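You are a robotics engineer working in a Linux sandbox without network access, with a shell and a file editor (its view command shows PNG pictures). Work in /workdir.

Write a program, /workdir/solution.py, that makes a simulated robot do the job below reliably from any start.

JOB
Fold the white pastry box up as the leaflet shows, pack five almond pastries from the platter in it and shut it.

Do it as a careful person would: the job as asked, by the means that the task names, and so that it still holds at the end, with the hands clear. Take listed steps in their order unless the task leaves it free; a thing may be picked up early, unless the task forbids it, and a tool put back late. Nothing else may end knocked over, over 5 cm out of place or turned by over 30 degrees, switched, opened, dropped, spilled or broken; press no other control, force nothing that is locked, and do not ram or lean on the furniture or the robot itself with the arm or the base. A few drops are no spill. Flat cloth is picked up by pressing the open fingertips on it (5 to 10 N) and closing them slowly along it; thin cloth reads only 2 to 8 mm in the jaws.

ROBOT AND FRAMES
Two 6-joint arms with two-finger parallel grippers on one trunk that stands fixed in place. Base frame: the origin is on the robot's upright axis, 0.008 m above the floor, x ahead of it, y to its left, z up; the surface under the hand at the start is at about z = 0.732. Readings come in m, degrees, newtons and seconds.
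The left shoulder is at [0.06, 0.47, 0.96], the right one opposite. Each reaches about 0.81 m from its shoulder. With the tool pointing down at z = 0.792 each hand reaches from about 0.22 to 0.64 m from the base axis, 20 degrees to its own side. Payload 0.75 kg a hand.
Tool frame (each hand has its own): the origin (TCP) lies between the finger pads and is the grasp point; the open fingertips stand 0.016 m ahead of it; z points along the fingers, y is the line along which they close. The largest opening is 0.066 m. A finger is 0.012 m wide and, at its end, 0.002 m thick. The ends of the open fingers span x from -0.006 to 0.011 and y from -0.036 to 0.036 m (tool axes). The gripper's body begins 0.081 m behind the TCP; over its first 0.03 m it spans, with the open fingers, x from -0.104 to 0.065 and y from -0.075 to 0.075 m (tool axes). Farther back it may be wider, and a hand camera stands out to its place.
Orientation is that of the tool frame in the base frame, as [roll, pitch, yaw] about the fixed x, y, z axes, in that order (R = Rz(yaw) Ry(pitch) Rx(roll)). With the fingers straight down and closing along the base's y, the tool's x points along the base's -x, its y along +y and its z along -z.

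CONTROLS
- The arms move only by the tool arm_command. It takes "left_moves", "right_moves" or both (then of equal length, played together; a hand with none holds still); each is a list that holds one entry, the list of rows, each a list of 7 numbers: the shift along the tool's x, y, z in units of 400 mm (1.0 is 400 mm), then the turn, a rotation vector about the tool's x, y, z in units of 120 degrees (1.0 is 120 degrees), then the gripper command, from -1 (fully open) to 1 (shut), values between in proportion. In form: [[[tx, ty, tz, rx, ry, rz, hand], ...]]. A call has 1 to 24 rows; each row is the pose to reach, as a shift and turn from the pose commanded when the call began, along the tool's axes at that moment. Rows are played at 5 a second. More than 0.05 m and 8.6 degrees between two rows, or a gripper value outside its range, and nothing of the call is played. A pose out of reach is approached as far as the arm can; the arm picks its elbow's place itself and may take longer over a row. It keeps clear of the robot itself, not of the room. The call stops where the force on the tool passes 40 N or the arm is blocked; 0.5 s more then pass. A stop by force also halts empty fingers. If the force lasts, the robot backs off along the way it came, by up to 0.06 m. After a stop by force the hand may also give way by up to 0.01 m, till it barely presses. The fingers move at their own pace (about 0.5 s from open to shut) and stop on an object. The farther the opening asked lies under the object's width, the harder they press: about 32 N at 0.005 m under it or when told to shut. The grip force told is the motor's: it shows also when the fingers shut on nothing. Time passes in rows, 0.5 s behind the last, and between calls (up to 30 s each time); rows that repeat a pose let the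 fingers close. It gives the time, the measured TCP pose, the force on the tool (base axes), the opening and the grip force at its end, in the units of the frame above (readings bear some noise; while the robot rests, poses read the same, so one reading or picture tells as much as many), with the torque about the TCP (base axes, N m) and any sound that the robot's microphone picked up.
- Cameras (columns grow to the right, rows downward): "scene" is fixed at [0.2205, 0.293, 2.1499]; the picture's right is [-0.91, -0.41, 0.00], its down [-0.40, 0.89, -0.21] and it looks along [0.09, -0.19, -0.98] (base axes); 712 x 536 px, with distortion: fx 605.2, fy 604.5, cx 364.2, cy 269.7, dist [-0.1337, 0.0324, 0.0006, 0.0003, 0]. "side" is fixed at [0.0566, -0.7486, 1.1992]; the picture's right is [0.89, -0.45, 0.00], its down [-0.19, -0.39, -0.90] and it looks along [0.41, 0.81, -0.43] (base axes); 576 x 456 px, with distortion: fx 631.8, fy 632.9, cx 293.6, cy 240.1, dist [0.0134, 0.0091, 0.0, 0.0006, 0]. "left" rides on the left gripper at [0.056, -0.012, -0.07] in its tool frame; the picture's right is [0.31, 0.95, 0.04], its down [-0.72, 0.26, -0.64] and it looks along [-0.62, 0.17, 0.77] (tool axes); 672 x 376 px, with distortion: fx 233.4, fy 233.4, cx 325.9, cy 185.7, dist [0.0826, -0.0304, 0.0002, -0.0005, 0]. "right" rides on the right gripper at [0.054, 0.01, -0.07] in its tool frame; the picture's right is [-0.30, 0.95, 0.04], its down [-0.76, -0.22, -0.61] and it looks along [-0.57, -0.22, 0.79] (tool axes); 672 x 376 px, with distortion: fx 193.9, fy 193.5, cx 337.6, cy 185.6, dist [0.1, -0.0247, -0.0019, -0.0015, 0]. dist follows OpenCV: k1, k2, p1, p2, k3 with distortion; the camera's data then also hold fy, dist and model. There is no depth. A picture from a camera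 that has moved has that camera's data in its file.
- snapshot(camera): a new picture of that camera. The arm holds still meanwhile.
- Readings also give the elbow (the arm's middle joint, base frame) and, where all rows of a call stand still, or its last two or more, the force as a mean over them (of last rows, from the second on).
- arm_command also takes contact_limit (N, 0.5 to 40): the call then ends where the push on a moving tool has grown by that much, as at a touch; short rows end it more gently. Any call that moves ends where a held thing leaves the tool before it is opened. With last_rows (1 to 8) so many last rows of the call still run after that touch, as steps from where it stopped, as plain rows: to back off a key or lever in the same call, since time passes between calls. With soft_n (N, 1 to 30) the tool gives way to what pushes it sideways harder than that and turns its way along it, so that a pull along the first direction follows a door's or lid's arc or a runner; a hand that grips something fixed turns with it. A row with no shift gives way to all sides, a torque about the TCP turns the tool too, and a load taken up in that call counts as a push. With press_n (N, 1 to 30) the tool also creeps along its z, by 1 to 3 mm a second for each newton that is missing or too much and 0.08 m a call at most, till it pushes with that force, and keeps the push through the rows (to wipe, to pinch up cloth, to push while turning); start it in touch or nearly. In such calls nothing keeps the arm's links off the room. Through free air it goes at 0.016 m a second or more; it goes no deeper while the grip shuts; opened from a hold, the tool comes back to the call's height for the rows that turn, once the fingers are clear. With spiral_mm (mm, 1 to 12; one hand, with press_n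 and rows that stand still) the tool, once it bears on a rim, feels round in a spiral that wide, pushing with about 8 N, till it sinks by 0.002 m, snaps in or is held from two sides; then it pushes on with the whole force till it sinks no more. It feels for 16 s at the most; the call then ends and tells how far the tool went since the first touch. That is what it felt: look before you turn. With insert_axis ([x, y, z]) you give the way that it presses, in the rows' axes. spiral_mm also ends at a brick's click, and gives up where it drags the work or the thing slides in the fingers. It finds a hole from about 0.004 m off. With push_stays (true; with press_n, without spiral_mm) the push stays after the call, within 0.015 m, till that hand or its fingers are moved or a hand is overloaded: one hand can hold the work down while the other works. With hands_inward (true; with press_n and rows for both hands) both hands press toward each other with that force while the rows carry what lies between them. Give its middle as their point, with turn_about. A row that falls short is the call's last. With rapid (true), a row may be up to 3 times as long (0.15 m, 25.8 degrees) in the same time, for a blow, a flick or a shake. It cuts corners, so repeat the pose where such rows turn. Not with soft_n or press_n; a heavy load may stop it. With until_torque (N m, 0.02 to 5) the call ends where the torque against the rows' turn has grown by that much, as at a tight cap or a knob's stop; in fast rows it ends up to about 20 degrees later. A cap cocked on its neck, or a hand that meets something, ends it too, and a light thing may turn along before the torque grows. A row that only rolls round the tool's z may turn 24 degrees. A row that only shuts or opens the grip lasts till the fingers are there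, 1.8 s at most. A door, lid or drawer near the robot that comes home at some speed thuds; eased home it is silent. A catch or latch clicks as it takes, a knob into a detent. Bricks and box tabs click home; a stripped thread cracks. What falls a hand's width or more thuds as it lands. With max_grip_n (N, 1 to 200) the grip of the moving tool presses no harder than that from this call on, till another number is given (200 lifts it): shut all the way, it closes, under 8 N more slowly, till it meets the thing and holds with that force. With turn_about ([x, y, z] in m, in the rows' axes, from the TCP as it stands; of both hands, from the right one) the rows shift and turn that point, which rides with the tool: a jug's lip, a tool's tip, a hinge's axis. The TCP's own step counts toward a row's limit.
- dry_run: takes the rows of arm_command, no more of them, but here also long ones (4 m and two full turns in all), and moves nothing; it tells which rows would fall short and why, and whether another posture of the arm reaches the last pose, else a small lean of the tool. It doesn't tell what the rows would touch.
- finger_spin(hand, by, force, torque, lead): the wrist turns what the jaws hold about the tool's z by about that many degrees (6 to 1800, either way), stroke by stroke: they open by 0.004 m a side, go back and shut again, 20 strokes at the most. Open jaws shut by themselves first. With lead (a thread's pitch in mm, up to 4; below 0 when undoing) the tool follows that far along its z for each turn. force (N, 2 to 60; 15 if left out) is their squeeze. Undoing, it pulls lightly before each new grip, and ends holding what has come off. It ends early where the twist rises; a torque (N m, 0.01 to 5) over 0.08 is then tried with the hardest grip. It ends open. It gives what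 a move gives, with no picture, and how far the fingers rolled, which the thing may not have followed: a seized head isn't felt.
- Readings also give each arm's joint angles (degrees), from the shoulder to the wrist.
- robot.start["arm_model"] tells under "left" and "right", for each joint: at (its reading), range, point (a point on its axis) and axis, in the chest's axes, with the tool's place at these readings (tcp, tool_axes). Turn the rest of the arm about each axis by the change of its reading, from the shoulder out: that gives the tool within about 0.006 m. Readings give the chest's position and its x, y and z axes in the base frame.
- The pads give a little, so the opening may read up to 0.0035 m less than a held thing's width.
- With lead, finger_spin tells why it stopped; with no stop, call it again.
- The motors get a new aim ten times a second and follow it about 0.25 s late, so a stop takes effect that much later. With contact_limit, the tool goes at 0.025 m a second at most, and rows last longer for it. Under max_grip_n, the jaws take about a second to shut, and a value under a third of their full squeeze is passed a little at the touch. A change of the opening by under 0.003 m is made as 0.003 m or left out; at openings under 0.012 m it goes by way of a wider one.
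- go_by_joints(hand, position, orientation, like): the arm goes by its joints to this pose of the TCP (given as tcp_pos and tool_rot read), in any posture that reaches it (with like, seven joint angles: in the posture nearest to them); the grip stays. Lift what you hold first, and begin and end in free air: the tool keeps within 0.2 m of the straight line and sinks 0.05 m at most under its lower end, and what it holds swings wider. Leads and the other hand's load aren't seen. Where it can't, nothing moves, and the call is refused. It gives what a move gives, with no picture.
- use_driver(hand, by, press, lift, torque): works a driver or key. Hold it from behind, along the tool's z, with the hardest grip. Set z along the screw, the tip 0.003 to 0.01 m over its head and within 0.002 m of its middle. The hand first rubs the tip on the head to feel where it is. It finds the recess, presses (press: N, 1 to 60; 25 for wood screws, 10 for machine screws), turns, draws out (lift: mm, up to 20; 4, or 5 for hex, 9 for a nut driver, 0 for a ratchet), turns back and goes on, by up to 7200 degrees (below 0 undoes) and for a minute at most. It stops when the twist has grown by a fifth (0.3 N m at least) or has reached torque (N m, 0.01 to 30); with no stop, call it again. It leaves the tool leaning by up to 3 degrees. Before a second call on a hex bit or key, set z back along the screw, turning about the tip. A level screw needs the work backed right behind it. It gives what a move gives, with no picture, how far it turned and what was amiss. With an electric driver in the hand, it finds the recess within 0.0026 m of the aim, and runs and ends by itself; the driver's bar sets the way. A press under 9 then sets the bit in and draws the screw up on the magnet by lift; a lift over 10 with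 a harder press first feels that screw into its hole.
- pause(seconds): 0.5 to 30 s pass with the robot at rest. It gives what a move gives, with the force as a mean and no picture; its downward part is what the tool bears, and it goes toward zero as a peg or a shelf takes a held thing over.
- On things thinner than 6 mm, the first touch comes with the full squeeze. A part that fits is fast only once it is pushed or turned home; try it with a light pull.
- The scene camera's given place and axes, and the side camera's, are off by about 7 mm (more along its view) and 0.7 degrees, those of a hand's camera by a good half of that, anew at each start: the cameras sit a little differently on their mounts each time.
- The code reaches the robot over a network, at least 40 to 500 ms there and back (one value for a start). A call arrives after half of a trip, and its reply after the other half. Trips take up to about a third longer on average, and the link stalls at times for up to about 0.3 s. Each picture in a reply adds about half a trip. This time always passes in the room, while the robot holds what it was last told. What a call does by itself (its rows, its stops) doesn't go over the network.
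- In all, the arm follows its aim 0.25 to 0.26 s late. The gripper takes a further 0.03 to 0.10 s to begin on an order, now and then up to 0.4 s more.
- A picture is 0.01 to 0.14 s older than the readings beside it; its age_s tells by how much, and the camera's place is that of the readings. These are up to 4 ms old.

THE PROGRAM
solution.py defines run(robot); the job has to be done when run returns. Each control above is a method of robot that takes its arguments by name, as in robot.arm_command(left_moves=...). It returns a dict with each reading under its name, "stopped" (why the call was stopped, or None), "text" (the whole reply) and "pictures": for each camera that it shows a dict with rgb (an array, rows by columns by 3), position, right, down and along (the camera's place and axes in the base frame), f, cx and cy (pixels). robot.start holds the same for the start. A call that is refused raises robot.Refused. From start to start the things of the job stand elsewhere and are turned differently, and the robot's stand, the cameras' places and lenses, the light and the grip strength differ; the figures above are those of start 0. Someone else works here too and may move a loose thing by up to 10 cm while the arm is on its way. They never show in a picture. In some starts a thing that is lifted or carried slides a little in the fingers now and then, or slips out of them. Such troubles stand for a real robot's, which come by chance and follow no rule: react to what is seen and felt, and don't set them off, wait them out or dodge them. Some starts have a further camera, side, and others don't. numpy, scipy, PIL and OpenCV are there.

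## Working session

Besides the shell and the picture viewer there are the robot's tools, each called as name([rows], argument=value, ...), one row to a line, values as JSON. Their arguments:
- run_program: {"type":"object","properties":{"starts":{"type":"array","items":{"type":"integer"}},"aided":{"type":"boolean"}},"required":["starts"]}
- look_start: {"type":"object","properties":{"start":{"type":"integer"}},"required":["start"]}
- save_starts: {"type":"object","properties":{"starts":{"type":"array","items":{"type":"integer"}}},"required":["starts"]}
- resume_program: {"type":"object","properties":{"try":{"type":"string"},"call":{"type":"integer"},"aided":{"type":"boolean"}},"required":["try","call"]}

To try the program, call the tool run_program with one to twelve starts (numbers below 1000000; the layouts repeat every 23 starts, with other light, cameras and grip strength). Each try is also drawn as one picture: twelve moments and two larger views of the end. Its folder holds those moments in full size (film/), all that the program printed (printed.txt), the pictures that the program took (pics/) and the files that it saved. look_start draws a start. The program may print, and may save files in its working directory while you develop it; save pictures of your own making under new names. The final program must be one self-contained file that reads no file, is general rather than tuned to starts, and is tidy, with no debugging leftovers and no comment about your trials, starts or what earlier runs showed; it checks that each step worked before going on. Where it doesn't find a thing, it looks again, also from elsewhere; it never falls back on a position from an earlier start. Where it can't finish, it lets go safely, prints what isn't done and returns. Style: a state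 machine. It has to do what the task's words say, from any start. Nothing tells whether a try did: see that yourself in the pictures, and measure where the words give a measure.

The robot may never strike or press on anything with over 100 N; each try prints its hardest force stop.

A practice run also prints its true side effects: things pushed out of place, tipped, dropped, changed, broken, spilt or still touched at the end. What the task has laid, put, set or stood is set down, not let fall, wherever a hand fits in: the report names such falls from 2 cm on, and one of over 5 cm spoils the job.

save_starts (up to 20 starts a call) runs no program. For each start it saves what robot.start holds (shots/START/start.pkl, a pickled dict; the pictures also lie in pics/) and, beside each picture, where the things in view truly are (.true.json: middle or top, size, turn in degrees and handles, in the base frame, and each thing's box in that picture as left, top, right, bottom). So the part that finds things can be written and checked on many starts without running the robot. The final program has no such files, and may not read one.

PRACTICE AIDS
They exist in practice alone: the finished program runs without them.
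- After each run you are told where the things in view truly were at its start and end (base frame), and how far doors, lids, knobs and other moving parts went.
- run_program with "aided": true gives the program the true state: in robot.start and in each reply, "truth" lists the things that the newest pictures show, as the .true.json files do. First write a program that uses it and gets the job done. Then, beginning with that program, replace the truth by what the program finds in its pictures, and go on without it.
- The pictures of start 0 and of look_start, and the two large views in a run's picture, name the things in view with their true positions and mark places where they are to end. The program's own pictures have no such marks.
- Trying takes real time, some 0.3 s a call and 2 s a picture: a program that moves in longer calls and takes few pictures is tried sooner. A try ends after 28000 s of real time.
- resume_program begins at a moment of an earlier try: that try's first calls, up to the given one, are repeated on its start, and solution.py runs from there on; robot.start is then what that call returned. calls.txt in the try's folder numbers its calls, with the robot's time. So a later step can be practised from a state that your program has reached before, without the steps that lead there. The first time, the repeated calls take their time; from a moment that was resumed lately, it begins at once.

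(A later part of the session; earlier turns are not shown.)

run_program(starts=[2,3,8,11,23,24,27,28], aided=true)

```text
start 2: the program ran to its end; ended at 1679 s after 656 calls; force stops 2, the hardest at 46 N; side effects: pillow tray was pushed out of place; picture: runs/066_start2/film.png
truly, at the start (base frame, m): white pastry box middle [0.411, 0.2, 0.741], turned 0.0 degrees; almond pastry middle [0.442, -0.242, 0.756], turned -24.0 degrees; white pastry box inside top [0.411, 0.201, 0.743], turned 0.0 degrees; almond pastry middle [0.414, -0.311, 0.756], turned 137.0 degrees; almond pastry middle [0.486, -0.195, 0.756], turned -28.0 degrees; almond pastry middle [0.548, -0.107, 0.756], turned -23.0 degrees; almond pastry middle [0.532, -0.158, 0.756], turned 157.0 degrees; white pastry box left front ear middle [0.274, 0.083, 0.741], turned to -0.0 degrees (shut 90.0, open 0.0); white pastry box front wall middle [0.41, 0.083, 0.741], turned to -0.0 degrees (shut 90.0, open 0.0); white pastry box wall top middle [0.41, 0.055, 0.741], turned to -0.0 degrees (shut 90.0, open 0.0); white pastry box left side middle [0.275, 0.201, 0.741], turned to 0.0 degrees (shut 90.0, open 0.0); white pastry box inner wall middle [0.41, 0.028, 0.741], turned to -0.0 degrees (shut 90.0, open 0.0); platter middle [0.49, -0.202, 0.745], turned 145.0 degrees; white pastry box left back ear middle [0.276, 0.316, 0.741], turned to 0.0 degrees (shut 90.0, open 0.0); white pastry box back wall middle [0.412, 0.316, 0.741], turned to -0.0 degrees (shut 90.0, open 0.0); white pastry box right front ear middle [0.546, 0.081, 0.741], turned to -0.0 degrees (shut 90.0, open 0.0)
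truly, at the end (base frame, m): white pastry box middle [0.294, -0.173, 0.747], turned 2.0 degrees; almond pastry middle [0.284, -0.119, 0.757], turned 5.0 degrees; white pastry box inside top [0.294, -0.171, 0.748], turned 2.0 degrees; almond pastry middle [0.371, -0.178, 0.76], turned -96.0 degrees; almond pastry middle [0.321, -0.187, 0.761], turned -79.0 degrees; almond pastry middle [0.286, -0.188, 0.761], turned -79.0 degrees; almond pastry middle [0.237, -0.196, 0.761], turned 97.0 degrees
truly, parts that move: white pastry box left front ear turns from 90 (shut) to 0 (open) degrees: -0 at the start, -70 to 149.6 on the way, 89.6 at the end; white pastry box front wall turns from 90 (shut) to 0 (open) degrees: -0 at the start, -0.4 to 90.5 on the way, 89.4 at the end; white pastry box wall top turns from 90 (shut) to 0 (open) degrees: -0 at the start, -0.1 to 108.8 on the way, 91.7 at the end; white pastry box left side turns from 90 (shut) to 0 (open) degrees: 0 at the start, -0.1 to 159.7 on the way, 91.6 at the end; white pastry box inner wall turns from 90 (shut) to 0 (open) degrees: -0 at the start, -0 to 108.3 on the way, 87.5 at the end; white pastry box left back ear turns from 90 (shut) to 0 (open) degrees: 0 at the start, -70.3 to 150.4 on the way, 88.3 at the end; white pastry box back wall turns from 90 (shut) to 0 (open) degrees: -0 at the start, -3.6 to 90.5 on the way, 39.6 at the end; white pastry box right front ear turns from 90 (shut) to 0 (open) degrees: -0 at the start, -75.1 to 142.2 on the way, 89.6 at the end

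start 3: the program ran to its end; ended at 2303 s after 900 calls; force stops 2, the hardest at 42 N; side effects: none; picture: runs/066_start3/film.png
truly, at the start (base frame, m): white pastry box middle [0.468, 0.231, 0.737], turned 21.0 degrees; almond pastry middle [0.402, -0.125, 0.752], turned -94.0 degrees; white pastry box inside top [0.468, 0.233, 0.738], turned 21.0 degrees; almond pastry middle [0.475, -0.136, 0.752], turned -106.0 degrees; almond pastry middle [0.592, -0.171, 0.752], turned 74.0 degrees; almond pastry middle [0.346, -0.122, 0.752], turned -92.0 degrees; almond pastry middle [0.527, -0.161, 0.752], turned -97.0 degrees; white pastry box left side middle [0.341, 0.181, 0.737], turned to 0.0 degrees (shut 90.0, open 0.0); white pastry box left front ear middle [0.384, 0.072, 0.737], turned to -0.0 degrees (shut 90.0, open 0.0); platter middle [0.467, -0.145, 0.74], turned 84.0 degrees; white pastry box left back ear middle [0.299, 0.289, 0.737], turned to 0.0 degrees (shut 90.0, open 0.0); white pastry box front wall middle [0.511, 0.123, 0.737], turned to 0.0 degrees (shut 90.0, open 0.0); white pastry box wall top middle [0.521, 0.097, 0.737], turned to 0.0 degrees (shut 90.0, open 0.0); white pastry box inner wall middle [0.531, 0.071, 0.737], turned to 0.0 degrees (shut 90.0, open 0.0); white pastry box back wall middle [0.426, 0.339, 0.737], turned to -0.0 degrees (shut 90.0, open 0.0); white pastry box left lid wing middle [0.267, 0.4, 0.737], turned to 0.0 degrees (shut 90.0, open 0.0)
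truly, at the end (base frame, m): white pastry box middle [0.359, 0.076, 0.737], turned 9.0 degrees; almond pastry middle [0.352, 0.129, 0.75], turned 9.0 degrees; white pastry box inside top [0.358, 0.078, 0.738], turned 9.0 degrees; almond pastry middle [0.427, 0.064, 0.75], turned -81.0 degrees; almond pastry middle [0.384, 0.06, 0.75], turned -82.0 degrees; almond pastry middle [0.339, 0.053, 0.75], turned -82.0 degrees; almond pastry middle [0.295, 0.039, 0.75], turned 99.0 degrees
truly, parts that move: white pastry box left side turns from 90 (shut) to 0 (open) degrees: 0 at the start, -0.1 to 160.7 on the way, 89.8 at the end; white pastry box left front ear turns from 90 (shut) to 0 (open) degrees: -0 at the start, -73.2 to 152.3 on the way, 89.6 at the end; white pastry box left back ear turns from 90 (shut) to 0 (open) degrees: 0 at the start, -73.6 to 154.1 on the way, 89.4 at the end; white pastry box front wall turns from 90 (shut) to 0 (open) degrees: 0 at the start, -1.8 to 90.6 on the way, 89.4 at the end; white pastry box wall top turns from 90 (shut) to 0 (open) degrees: 0 at the start, -0.1 to 101.2 on the way, 91 at the end; white pastry box inner wall turns from 90 (shut) to 0 (open) degrees: 0 at the start, 0 to 109.7 on the way, 88.2 at the end; white pastry box back wall turns from 90 (shut) to 0 (open) degrees: -0 at the start, -2.8 to 90.5 on the way, 87.5 at the end; white pastry box left lid wing turns from 90 (shut) to 0 (open) degrees: 0 at the start, 0 to 160.1 on the way, 94.2 at the end

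start 8: the program ran to its end; ended at 1844 s after 751 calls; force stops 0; side effects: none; picture: runs/066_start8/film.png
truly, at the start (base frame, m): white pastry box middle [0.39, 0.177, 0.749], turned 17.0 degrees; almond pastry middle [0.583, -0.17, 0.762], turned -109.0 degrees; white pastry box inside top [0.389, 0.179, 0.75], turned 17.0 degrees; almond pastry middle [0.518, -0.147, 0.762], turned -82.0 degrees; almond pastry middle [0.457, -0.174, 0.762], turned 90.0 degrees; almond pastry middle [0.406, -0.147, 0.762], turned -87.0 degrees; almond pastry middle [0.327, -0.132, 0.762], turned 90.0 degrees; platter middle [0.459, -0.155, 0.752], turned 86.0 degrees; white pastry box left side middle [0.259, 0.138, 0.749], turned to 0.0 degrees (shut 90.0, open 0.0); white pastry box front wall middle [0.423, 0.066, 0.749], turned to -0.0 degrees (shut 90.0, open 0.0); white pastry box left front ear middle [0.293, 0.025, 0.749], turned to -0.0 degrees (shut 90.0, open 0.0); white pastry box wall top middle [0.431, 0.039, 0.749], turned to -0.0 degrees (shut 90.0, open 0.0); white pastry box inner wall middle [0.439, 0.013, 0.749], turned to -0.0 degrees (shut 90.0, open 0.0); white pastry box left back ear middle [0.226, 0.248, 0.749], turned to 0.0 degrees (shut 90.0, open 0.0); white pastry box back wall middle [0.356, 0.288, 0.749], turned to -0.0 degrees (shut 90.0, open 0.0); white pastry box right side middle [0.52, 0.216, 0.749], turned to 0.0 degrees (shut 90.0, open 0.0)
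truly, at the end (base frame, m): white pastry box middle [0.364, 0.091, 0.749], turned 4.0 degrees; almond pastry middle [0.362, 0.151, 0.761], turned -177.0 degrees; white pastry box inside top [0.363, 0.093, 0.75], turned 4.0 degrees; almond pastry middle [0.431, 0.075, 0.761], turned -86.0 degrees; almond pastry middle [0.385, 0.074, 0.761], turned 95.0 degrees; almond pastry middle [0.343, 0.066, 0.761], turned 95.0 degrees; almond pastry middle [0.298, 0.068, 0.761], turned 95.0 degrees
truly, parts that move: white pastry box left side turns from 90 (shut) to 0 (open) degrees: 0 at the start, 0 to 161.1 on the way, 90.3 at the end; white pastry box front wall turns from 90 (shut) to 0 (open) degrees: -0 at the start, -0.7 to 90.5 on the way, 89.4 at the end; white pastry box left front ear turns from 90 (shut) to 0 (open) degrees: -0 at the start, -74.7 to 152 on the way, 89.6 at the end; white pastry box wall top turns from 90 (shut) to 0 (open) degrees: -0 at the start, -0.1 to 103.1 on the way, 91.2 at the end; white pastry box inner wall turns from 90 (shut) to 0 (open) degrees: -0 at the start, -0 to 108.9 on the way, 88 at the end; white pastry box left back ear turns from 90 (shut) to 0 (open) degrees: 0 at the start, -75 to 155.4 on the way, 89.5 at the end; white pastry box back wall turns from 90 (shut) to 0 (open) degrees: -0 at the start, -10 to 90.5 on the way, 87.5 at the end; white pastry box right side turns from 90 (shut) to 0 (open) degrees: 0 at the start, 0 to 150.6 on the way, 90 at the end

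start 11: the program ran to its end; ended at 2107 s after 834 calls; force stops 0; side effects: none; picture: runs/066_start11/film.png
truly, at the start (base frame, m): white pastry box middle [0.401, 0.173, 0.734], turned 5.0 degrees; almond pastry middle [0.469, -0.163, 0.748], turned 123.0 degrees; white pastry box inside top [0.401, 0.175, 0.735], turned 5.0 degrees; almond pastry middle [0.42, -0.216, 0.748], turned 115.0 degrees; almond pastry middle [0.611, -0.041, 0.748], turned 128.0 degrees; almond pastry middle [0.574, -0.099, 0.748], turned -45.0 degrees; almond pastry middle [0.514, -0.125, 0.748], turned 137.0 degrees; white pastry box front wall middle [0.411, 0.058, 0.734], turned to -0.0 degrees (shut 90.0, open 0.0); white pastry box left front ear middle [0.276, 0.045, 0.734], turned to -0.0 degrees (shut 90.0, open 0.0); white pastry box wall top middle [0.414, 0.03, 0.734], turned to -0.0 degrees (shut 90.0, open 0.0); white pastry box inner wall middle [0.416, 0.003, 0.734], turned to -0.0 degrees (shut 90.0, open 0.0); white pastry box left side middle [0.265, 0.162, 0.734], turned to 0.0 degrees (shut 90.0, open 0.0); white pastry box right front ear middle [0.547, 0.068, 0.734], turned to -0.0 degrees (shut 90.0, open 0.0); platter middle [0.516, -0.138, 0.737], turned -52.0 degrees; white pastry box back wall middle [0.391, 0.289, 0.734], turned to -0.0 degrees (shut 90.0, open 0.0); white pastry box left back ear middle [0.255, 0.277, 0.734], turned to 0.0 degrees (shut 90.0, open 0.0)
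truly, at the end (base frame, m): white pastry box middle [0.359, 0.056, 0.734], turned -1.0 degrees; almond pastry middle [0.36, 0.115, 0.747], turned -1.0 degrees; white pastry box inside top [0.359, 0.057, 0.735], turned -1.0 degrees; almond pastry middle [0.424, 0.04, 0.747], turned -93.0 degrees; almond pastry middle [0.379, 0.036, 0.747], turned 89.0 degrees; almond pastry middle [0.336, 0.032, 0.747], turned 88.0 degrees; almond pastry middle [0.632, -0.029, 0.748], turned 127.0 degrees
truly, parts that move: white pastry box front wall turns from 90 (shut) to 0 (open) degrees: -0 at the start, -0.9 to 90.6 on the way, 89.4 at the end; white pastry box left front ear turns from 90 (shut) to 0 (open) degrees: -0 at the start, -71.9 to 151.4 on the way, 89.6 at the end; white pastry box wall top turns from 90 (shut) to 0 (open) degrees: -0 at the start, -0.1 to 105.2 on the way, 92.5 at the end; white pastry box inner wall turns from 90 (shut) to 0 (open) degrees: -0 at the start, -0 to 109.6 on the way, 86.7 at the end; white pastry box left side turns from 90 (shut) to 0 (open) degrees: 0 at the start, 0 to 160.3 on the way, 90.2 at the end; white pastry box right front ear turns from 90 (shut) to 0 (open) degrees: -0 at the start, -75.1 to 146.9 on the way, 89.6 at the end; white pastry box back wall turns from 90 (shut) to 0 (open) degrees: -0 at the start, -2.7 to 90.5 on the way, 42 at the end; white pastry box left back ear turns from 90 (shut) to 0 (open) degrees: 0 at the start, -72.2 to 150.3 on the way, 89.6 at the end

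start 23: the program ran to its end; ended at 1858 s after 774 calls; force stops 1, the hardest at 40 N; side effects: none; picture: runs/066_start23/film.png
truly, at the start (base frame, m): white pastry box middle [0.383, 0.141, 0.733], turned 4.0 degrees; almond pastry middle [0.381, -0.292, 0.748], turned 89.0 degrees; white pastry box inside top [0.383, 0.143, 0.735], turned 4.0 degrees; almond pastry middle [0.617, -0.2, 0.748], turned -63.0 degrees; almond pastry middle [0.546, -0.241, 0.748], turned -82.0 degrees; almond pastry middle [0.492, -0.281, 0.748], turned -80.0 degrees; almond pastry middle [0.43, -0.302, 0.748], turned -100.0 degrees; white pastry box front wall middle [0.391, 0.025, 0.733], turned to -0.0 degrees (shut 90.0, open 0.0); white pastry box wall top middle [0.392, -0.003, 0.733], turned to -0.0 degrees (shut 90.0, open 0.0); white pastry box inner wall middle [0.394, -0.03, 0.733], turned to -0.0 degrees (shut 90.0, open 0.0); white pastry box left front ear middle [0.255, 0.015, 0.733], turned to -0.0 degrees (shut 90.0, open 0.0); white pastry box left side middle [0.247, 0.132, 0.733], turned to 0.0 degrees (shut 90.0, open 0.0); white pastry box right front ear middle [0.526, 0.033, 0.733], turned to -0.0 degrees (shut 90.0, open 0.0); white pastry box right side middle [0.519, 0.15, 0.733], turned to 0.0 degrees (shut 90.0, open 0.0); white pastry box back wall middle [0.375, 0.257, 0.733], turned to -0.0 degrees (shut 90.0, open 0.0); white pastry box left back ear middle [0.239, 0.248, 0.733], turned to 0.0 degrees (shut 90.0, open 0.0)
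truly, at the end (base frame, m): white pastry box middle [0.367, 0.062, 0.733], turned 5.0 degrees; almond pastry middle [0.36, 0.119, 0.747], turned 5.0 degrees; white pastry box inside top [0.367, 0.063, 0.735], turned 5.0 degrees; almond pastry middle [0.434, 0.047, 0.747], turned -85.0 degrees; almond pastry middle [0.389, 0.046, 0.747], turned 95.0 degrees; almond pastry middle [0.344, 0.05, 0.747], turned -86.0 degrees; almond pastry middle [0.302, 0.038, 0.747], turned 95.0 degrees
truly, parts that move: white pastry box front wall turns from 90 (shut) to 0 (open) degrees: -0 at the start, -0.4 to 90.6 on the way, 89.4 at the end; white pastry box wall top turns from 90 (shut) to 0 (open) degrees: -0 at the start, -0.1 to 104.8 on the way, 92.4 at the end; white pastry box inner wall turns from 90 (shut) to 0 (open) degrees: -0 at the start, -0 to 108.9 on the way, 86.8 at the end; white pastry box left front ear turns from 90 (shut) to 0 (open) degrees: -0 at the start, -73.5 to 146.5 on the way, 89.6 at the end; white pastry box left side turns from 90 (shut) to 0 (open) degrees: 0 at the start, 0 to 160.8 on the way, 90.4 at the end; white pastry box right front ear turns from 90 (shut) to 0 (open) degrees: -0 at the start, -72.2 to 144 on the way, 89.6 at the end; white pastry box right side turns from 90 (shut) to 0 (open) degrees: 0 at the start, 0 to 160.5 on the way, 90.4 at the end; white pastry box back wall turns from 90 (shut) to 0 (open) degrees: -0 at the start, -1.2 to 90.5 on the way, 87.5 at the end

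start 24: the program ran to its end; ended at 1541 s after 628 calls; force stops 1, the hardest at 40 N; side effects: none; picture: runs/066_start24/film.png
truly, at the start (base frame, m): white pastry box middle [0.389, 0.234, 0.751], turned 9.0 degrees; almond pastry middle [0.504, -0.157, 0.766], turned 141.0 degrees; white pastry box inside top [0.389, 0.235, 0.752], turned 9.0 degrees; almond pastry middle [0.466, -0.205, 0.766], turned -28.0 degrees; almond pastry middle [0.434, -0.263, 0.766], turned -18.0 degrees; almond pastry middle [0.56, -0.036, 0.766], turned 153.0 degrees; almond pastry middle [0.527, -0.095, 0.766], turned 141.0 degrees; platter middle [0.493, -0.161, 0.755], turned -34.0 degrees; white pastry box left front ear middle [0.273, 0.096, 0.751], turned to -0.0 degrees (shut 90.0, open 0.0); white pastry box front wall middle [0.407, 0.119, 0.751], turned to -0.0 degrees (shut 90.0, open 0.0); white pastry box left side middle [0.255, 0.212, 0.751], turned to 0.0 degrees (shut 90.0, open 0.0); white pastry box wall top middle [0.412, 0.091, 0.751], turned to -0.0 degrees (shut 90.0, open 0.0); white pastry box inner wall middle [0.416, 0.064, 0.751], turned to -0.0 degrees (shut 90.0, open 0.0); white pastry box left back ear middle [0.237, 0.327, 0.751], turned to 0.0 degrees (shut 90.0, open 0.0); white pastry box back wall middle [0.371, 0.348, 0.751], turned to -0.0 degrees (shut 90.0, open 0.0); white pastry box right front ear middle [0.542, 0.139, 0.751], turned to -0.0 degrees (shut 90.0, open 0.0)
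truly, at the end (base frame, m): white pastry box middle [0.367, 0.041, 0.751], turned -16.0 degrees; almond pastry middle [0.378, 0.1, 0.765], turned 164.0 degrees; white pastry box inside top [0.367, 0.042, 0.752], turned -16.0 degrees; almond pastry middle [0.424, 0.003, 0.765], turned 74.0 degrees; almond pastry middle [0.382, 0.015, 0.765], turned 73.0 degrees; almond pastry middle [0.34, 0.031, 0.765], turned -107.0 degrees; almond pastry middle [0.298, 0.039, 0.765], turned -106.0 degrees
truly, parts that move: white pastry box left front ear turns from 90 (shut) to 0 (open) degrees: -0 at the start, -72.4 to 150.3 on the way, 89.6 at the end; white pastry box front wall turns from 90 (shut) to 0 (open) degrees: -0 at the start, -0.7 to 90.5 on the way, 89.4 at the end; white pastry box left side turns from 90 (shut) to 0 (open) degrees: 0 at the start, -0.1 to 160.4 on the way, 90.1 at the end; white pastry box wall top turns from 90 (shut) to 0 (open) degrees: -0 at the start, -0.1 to 102.1 on the way, 90.8 at the end; white pastry box inner wall turns from 90 (shut) to 0 (open) degrees: -0 at the start, -0 to 109.3 on the way, 88.3 at the end; white pastry box left back ear turns from 90 (shut) to 0 (open) degrees: 0 at the start, -72.8 to 151.7 on the way, 89.4 at the end; white pastry box back wall turns from 90 (shut) to 0 (open) degrees: -0 at the start, -2.6 to 90.5 on the way, 87.5 at the end; white pastry box right front ear turns from 90 (shut) to 0 (open) degrees: -0 at the start, -68.5 to 140 on the way, 89.6 at the end

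start 27: the program ran to its end; ended at 1556 s after 694 calls; force stops 0; side effects: none; picture: runs/066_start27/film.png
truly, at the start (base frame, m): white pastry box middle [0.452, 0.27, 0.733], turned 10.0 degrees; almond pastry middle [0.478, -0.143, 0.747], turned 58.0 degrees; white pastry box inside top [0.451, 0.271, 0.734], turned 10.0 degrees; almond pastry middle [0.671, -0.212, 0.747], turned 77.0 degrees; almond pastry middle [0.619, -0.17, 0.747], turned 65.0 degrees; almond pastry middle [0.431, -0.094, 0.747], turned 61.0 degrees; almond pastry middle [0.552, -0.142, 0.747], turned -106.0 degrees; white pastry box left front ear middle [0.338, 0.13, 0.733], turned to -0.0 degrees (shut 90.0, open 0.0); white pastry box left side middle [0.318, 0.246, 0.733], turned to 0.0 degrees (shut 90.0, open 0.0); white pastry box front wall middle [0.472, 0.155, 0.733], turned to -0.0 degrees (shut 90.0, open 0.0); white pastry box wall top middle [0.477, 0.128, 0.733], turned to -0.0 degrees (shut 90.0, open 0.0); white pastry box inner wall middle [0.482, 0.101, 0.733], turned to -0.0 degrees (shut 90.0, open 0.0); white pastry box left back ear middle [0.298, 0.36, 0.733], turned to 0.0 degrees (shut 90.0, open 0.0); white pastry box back wall middle [0.431, 0.384, 0.733], turned to -0.0 degrees (shut 90.0, open 0.0); white pastry box right front ear middle [0.606, 0.178, 0.733], turned to -0.0 degrees (shut 90.0, open 0.0); white pastry box right side middle [0.586, 0.293, 0.733], turned to 0.0 degrees (shut 90.0, open 0.0)
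truly, at the end (base frame, m): white pastry box middle [0.373, 0.075, 0.733], turned 7.0 degrees; almond pastry middle [0.362, 0.139, 0.746], turned -173.0 degrees; white pastry box inside top [0.373, 0.077, 0.734], turned 7.0 degrees; almond pastry middle [0.443, 0.062, 0.746], turned 96.0 degrees; almond pastry middle [0.399, 0.06, 0.746], turned -81.0 degrees; almond pastry middle [0.355, 0.053, 0.746], turned -83.0 degrees; almond pastry middle [0.308, 0.051, 0.746], turned 97.0 degrees
truly, parts that move: white pastry box left front ear turns from 90 (shut) to 0 (open) degrees: -0 at the start, -70.3 to 153.1 on the way, 89.6 at the end; white pastry box left side turns from 90 (shut) to 0 (open) degrees: 0 at the start, -0.1 to 159.8 on the way, 89.4 at the end; white pastry box front wall turns from 90 (shut) to 0 (open) degrees: -0 at the start, -0.5 to 90.6 on the way, 89.4 at the end; white pastry box wall top turns from 90 (shut) to 0 (open) degrees: -0 at the start, -0.1 to 107.5 on the way, 91.8 at the end; white pastry box inner wall turns from 90 (shut) to 0 (open) degrees: -0 at the start, -0 to 108.4 on the way, 87.4 at the end; white pastry box left back ear turns from 90 (shut) to 0 (open) degrees: 0 at the start, -70.7 to 150.5 on the way, 89.5 at the end; white pastry box back wall turns from 90 (shut) to 0 (open) degrees: -0 at the start, -5.5 to 90.5 on the way, 88.3 at the end; white pastry box right front ear turns from 90 (shut) to 0 (open) degrees: -0 at the start, -34.6 to 147.7 on the way, 89.6 at the end

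start 28: the program ran to its end; ended at 1502 s after 659 calls; force stops 0; side effects: none; picture: runs/066_start28/film.png
truly, at the start (base frame, m): white pastry box middle [0.445, 0.221, 0.751], turned -2.0 degrees; almond pastry middle [0.448, -0.207, 0.766], turned 11.0 degrees; white pastry box inside top [0.445, 0.223, 0.752], turned -2.0 degrees; almond pastry middle [0.435, -0.314, 0.766], turned -165.0 degrees; almond pastry middle [0.426, -0.142, 0.766], turned -3.0 degrees; almond pastry middle [0.435, -0.075, 0.766], turned 173.0 degrees; almond pastry middle [0.454, -0.255, 0.766], turned -166.0 degrees; platter middle [0.445, -0.207, 0.755], turned 4.0 degrees; white pastry box left front ear middle [0.305, 0.108, 0.751], turned to -0.0 degrees (shut 90.0, open 0.0); white pastry box inner wall middle [0.439, 0.05, 0.751], turned to -0.0 degrees (shut 90.0, open 0.0); white pastry box left side middle [0.309, 0.225, 0.751], turned to 0.0 degrees (shut 90.0, open 0.0); white pastry box wall top middle [0.44, 0.077, 0.751], turned to -0.0 degrees (shut 90.0, open 0.0); white pastry box front wall middle [0.441, 0.105, 0.751], turned to -0.0 degrees (shut 90.0, open 0.0); white pastry box left back ear middle [0.313, 0.341, 0.751], turned to 0.0 degrees (shut 90.0, open 0.0); white pastry box right front ear middle [0.577, 0.099, 0.751], turned to -0.0 degrees (shut 90.0, open 0.0); white pastry box back wall middle [0.449, 0.337, 0.751], turned to -0.0 degrees (shut 90.0, open 0.0)
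truly, at the end (base frame, m): white pastry box middle [0.358, 0.086, 0.751], turned 8.0 degrees; almond pastry middle [0.344, 0.145, 0.765], turned 8.0 degrees; white pastry box inside top [0.358, 0.087, 0.752], turned 8.0 degrees; almond pastry middle [0.427, 0.072, 0.765], turned -82.0 degrees; almond pastry middle [0.38, 0.067, 0.765], turned -83.0 degrees; almond pastry middle [0.337, 0.062, 0.765], turned 97.0 degrees; almond pastry middle [0.293, 0.062, 0.765], turned -84.0 degrees
truly, parts that move: white pastry box left front ear turns from 90 (shut) to 0 (open) degrees: -0 at the start, -70 to 149.7 on the way, 89.6 at the end; white pastry box inner wall turns from 90 (shut) to 0 (open) degrees: -0 at the start, -0 to 110.4 on the way, 86 at the end; white pastry box left side turns from 90 (shut) to 0 (open) degrees: 0 at the start, -0.2 to 159.7 on the way, 90.3 at the end; white pastry box wall top turns from 90 (shut) to 0 (open) degrees: -0 at the start, -0.1 to 105 on the way, 93.2 at the end; white pastry box front wall turns from 90 (shut) to 0 (open) degrees: -0 at the start, -0.3 to 90.5 on the way, 89.4 at the end; white pastry box left back ear turns from 90 (shut) to 0 (open) degrees: 0 at the start, -70.4 to 150.9 on the way, 89.5 at the end; white pastry box right front ear turns from 90 (shut) to 0 (open) degrees: -0 at the start, -70.5 to 143.4 on the way, 89.6 at the end; white pastry box back wall turns from 90 (shut) to 0 (open) degrees: -0 at the start, -3.3 to 90.5 on the way, 87.6 at the end
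```

```bash
cd /workdir; ls; wc -l src/*.py; grep -E "^While|^Not" runs/066_start*/out.txt
```

```text
__pycache__
exp
pics
runs
shots
solution.py
src
start0
tools
   193 src/arm.py
    89 src/base.py
   160 src/box.py
    67 src/crust.py
    58 src/dev.py
   560 src/fold.py
   135 src/job.py
    74 src/kin.py
   140 src/pack.py
   264 src/room.py
   165 src/see.py
   142 src/track.py
   139 src/view.py
   228 src/watch.py
  2414 total
runs/066_start11/out.txt:While packing the pastries: the pastry is not between the fingers
runs/066_start11/out.txt:While packing the pastries: the pastry is not between the fingers
runs/066_start11/out.txt:While packing the pastries: no further pastry is in sight and in reach
runs/066_start11/out.txt:While packing the pastries: no further pastry is in sight and in reach
runs/066_start11/out.txt:While packing the pastries: no further pastry is in sight and in reach
runs/066_start11/out.txt:While packing the pastries: no further pastry is in sight and in reach
runs/066_start11/out.txt:While packing the pastries: no further pastry is in sight and in reach
runs/066_start11/out.txt:While packing the pastries: no further pastry is in sight and in reach
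runs/066_start11/out.txt:While packing the pastries: no further pastry is in sight and in reach
runs/066_start11/out.txt:While packing the pastries: no further pastry is in sight and in reach
runs/066_start11/out.txt:While packing the pastries: no further pastry is in sight and in reach
runs/066_start11/out.txt:While packing the pastries: no further pastry is in sight and in reach
runs/066_start11/out.txt:While packing the pastries: no further pastry is in sight and in reach
runs/066_start11/out.txt:While packing the pastries: no further pastry is in sight and in reach
runs/066_start11/out.txt:While packing the pastries: no further pastry is in sight and in reach
runs/066_start11/out.txt:While packing the pastries: no further pastry is in sight and in reach
runs/066_start11/out.txt:While packing the pastries: no further pastry is in sight and in reach
runs/066_start11/out.txt:While packing the pastries: no further pastry is in sight and in reach
runs/066_start11/out.txt:While packing the pastries: no further pastry is in sight and in reach
runs/066_start11/out.txt:Not done: packing the pastries, shutting the box
runs/066_start2/out.txt:While packing the pastries: the box has been moved
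runs/066_start2/out.txt:While packing the pastries: the box has been moved
runs/066_start2/out.txt:While packing the pastries: the box doesn't look as it should
runs/066_start2/out.txt:While shutting the box: stopped (left hand): the force on the tool passed its limit at 46 N (the readings are from after the stop); the commanded pose is now the measured one
runs/066_start2/out.txt:While shutting the box: stopped (left hand): the force on the tool passed its limit at 40 N (the readings are from after the stop); the commanded pose is now the measured one
runs/066_start2/out.txt:While shutting the box: the box doesn't look as it should
runs/066_start2/out.txt:While shutting the box: the box doesn't look as it should
runs/066_start2/out.txt:Not done: shutting the box
runs/066_start23/out.txt:While locking the inner wall: stopped in row 9 (right hand): the force on the tool passed its limit at 40 N (the readings are from after the stop); the commanded pose is now the measured one
runs/066_start24/out.txt:While locking the inner wall: stopped in row 10 (right hand): the force on the tool passed its limit at 40 N (the readings are from after the stop); the commanded pose is now the measured one
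runs/066_start27/out.txt:While folding the wings and the flap: the left hand has no room
runs/066_start3/out.txt:While locking the inner wall: stopped in row 2 (left hand): the force on the tool passed its limit at 40 N (the readings are from after the stop); the commanded pose is now the measured one
runs/066_start3/out.txt:While folding the wings and the flap: there is no room to fold the lid
runs/066_start3/out.txt:While raising the lid: stopped in row 9 (left hand): the force on the tool passed its limit at 42 N (the readings are from after the stop); the commanded pose is now the measured one
runs/066_start3/out.txt:While packing the pastries: the box has been moved
runs/066_start3/out.txt:While shutting the box: it found no way there; nothing moved
runs/066_start3/out.txt:While shutting the box: the box doesn't look as it should
runs/066_start8/out.txt:While folding the wings and the flap: the left hand has no room
runs/066_start8/out.txt:While packing the pastries: the box has been moved
```

```bash
cd /workdir; tail -60 runs/066_start2/out.txt | cut -c1-260
```

```text
495 hover 1 136,-252(-2,-3/0) 36,-323(2,3/0) 1,-390(-4,-4/-1) 86,-284(3,2/1) 156,-204(0,1/1)
498 at r157,-203,9 e1,0,-1 F-12,-10,4 g50/0  
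499 grip r158,-202,9 e1,1,0 F-13,-11,4 g30/2  
501 carried r-1,60,68 e-1,0,-2 F-8,-16,2 g30/3  
503 down r0,60,12 e0,0,-1 F-8,-16,4 g30/3  
511 see m0.014 d1,3,-1  
514 pastries 1 132,-252(0,-3/1) 33,-323(2,3/0) -4,-387(-1,-4/-1) 82,-283(1,2/0) 1,62(0,0/3)
518 slot 1 right gap 0.051 tilt [ 0. 18.]  
518 t1327 >> move_pastry
518 hover 1 129,-251(3,-2/1) 33,-323(2,3/0) -4,-387(-1,-4/-1) 82,-283(1,2/0) 1,62(0,0/3)
521 at r128,-251,3 e-1,0,-3 F-4,-5,4 g50/0  
522 grip r129,-250,3 e0,1,-3 F0,0,4 g30/3  
524 carried r67,-19,67 e-1,1,-3 F-12,-16,1 g30/2  
526 down r66,-19,8 e-2,1,-3 F-8,-12,4 g30/2  
534 see m0.016 d1,3,-1 B362,76,741 7/0 
537 pastries 1 66,-13(-1,0/1) 34,-323(2,3/0) -2,-388(-1,-4/-1) 84,-284(1,2/1) 1,62(0,0/3)
541 slot 2 right gap 0.051 tilt [0. 0.]  
541 t1381 >> move_pastry
541 hover 1 66,-13(-1,0/1) 34,-323(2,3/0) -2,-388(-1,-4/-1) 86,-285(3,2/1) 1,62(0,0/3)
544 at r84,-285,3 e-2,0,-3 F-13,-8,5 g51/0  
545 grip r85,-284,3 e-1,1,-3 F-2,0,3 g30/3  
547 carried r22,-20,67 e0,0,-3 F-12,-16,1 g30/2  
549 down r20,-21,2 e-2,-1,-3 F-11,-13,5 g30/3  
557 see m0.019 d0,0,-2 B350,-34,741 27/0 
561 pastries 1 -8,-224(1,3/1) -64,-273(-1,-4/-1) 70,-15(1,0/2) -9,47(0,-1/1) 22,-18(-1,2/1)
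565 slot 3 right gap 0.051 tilt [0. 0.]  
565 t1438 >> move_pastry
565 hover 1 -9,-223(0,3/1) -64,-273(-1,-4/-1) 70,-15(1,0/2) -9,47(0,-1/1) 22,-18(-1,2/1)
568 at r-10,-223,5 e-1,0,-1 F2,3,3 g51/0  
569 grip r-10,-223,4 e-1,0,-2 F4,2,4 g30/2  
571 carried r-24,-18,68 e-2,2,-2 F-8,-12,1 g30/3  
573 down r-25,-18,4 e-3,2,-2 F1,2,3 g30/2  
582 see m0.015 d0,1,-2  
585 pastries 1 -26,-20(0,1/1) -65,-274(-2,-4/-1) 69,-14(0,0/2) -9,48(1,-1/2) 20,-18(-1,1/1)
589 slot 4 right gap 0.051 tilt [0. 0.]  
589 t1489 >> move_pastry
589 hover 1 -26,-20(0,1/1) -66,-273(-1,-4/-1) 69,-14(0,0/2) -9,48(1,-1/2) 20,-18(-1,1/1)
592 at r-69,-273,5 e-3,0,-1 F-1,-2,3 g50/0  
593 grip r-67,-273,4 e-2,0,-2 F-4,-1,3 g29/3  
595 carried r-66,-21,70 e0,-1,0 F-7,-10,1 g29/3  
597 down r-68,-20,4 e-2,0,-2 F0,1,4 g29/4  
605 see m0.015 d1,3,-2  
While packing the pastries: the box has been moved
614 see m0.023 d1,1,0 B351,-29,741 24/0 bw=40 lf=47
While packing the pastries: the box has been moved
623 see m0.095 d9,-12,-17 B359,-9,741 16/0 bw=30 l=5 lf=41
While packing the pastries: the box doesn't look as it should
632 see m0.015 d1,2,0  
635 pastries 1 -28,-30(4,0/5) -70,-38(-10,-2/0) 66,-16(-1,0/2) -23,40(-10,-3/4) 18,-22(-1,1/1)
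635 t1605 >> shut_lid
635 t1605 >> drag 378,32/6 near side
   ! 636 stopped (left hand): the force on the tool passed its limit at 46 N (the readings are from after the stop); the commanded pose is now the measured one
While shutting the box: stopped (left hand): the force on the tool passed its limit at 46 N (the readings are from after the stop); the commanded pose is now the measured one
   ! 637 stopped (left hand): the force on the tool passed its limit at 40 N (the readings are from after the stop); the commanded pose is now the measured one
While shutting the box: stopped (left hand): the force on the tool passed its limit at 40 N (the readings are from after the stop); the commanded pose is now the measured one
645 see m300.000 d3,-220,392 fw-5 back-9 B294,-173,747 2/3 bw=40 lbe=88 llw=94 ls=92 l=8 lf=43 rlw=88
While shutting the box: the box doesn't look as it should
654 see m684.000 d-2,-208,473 fw-5 back-9  
While shutting the box: the box doesn't look as it should
Not done: shutting the box
```

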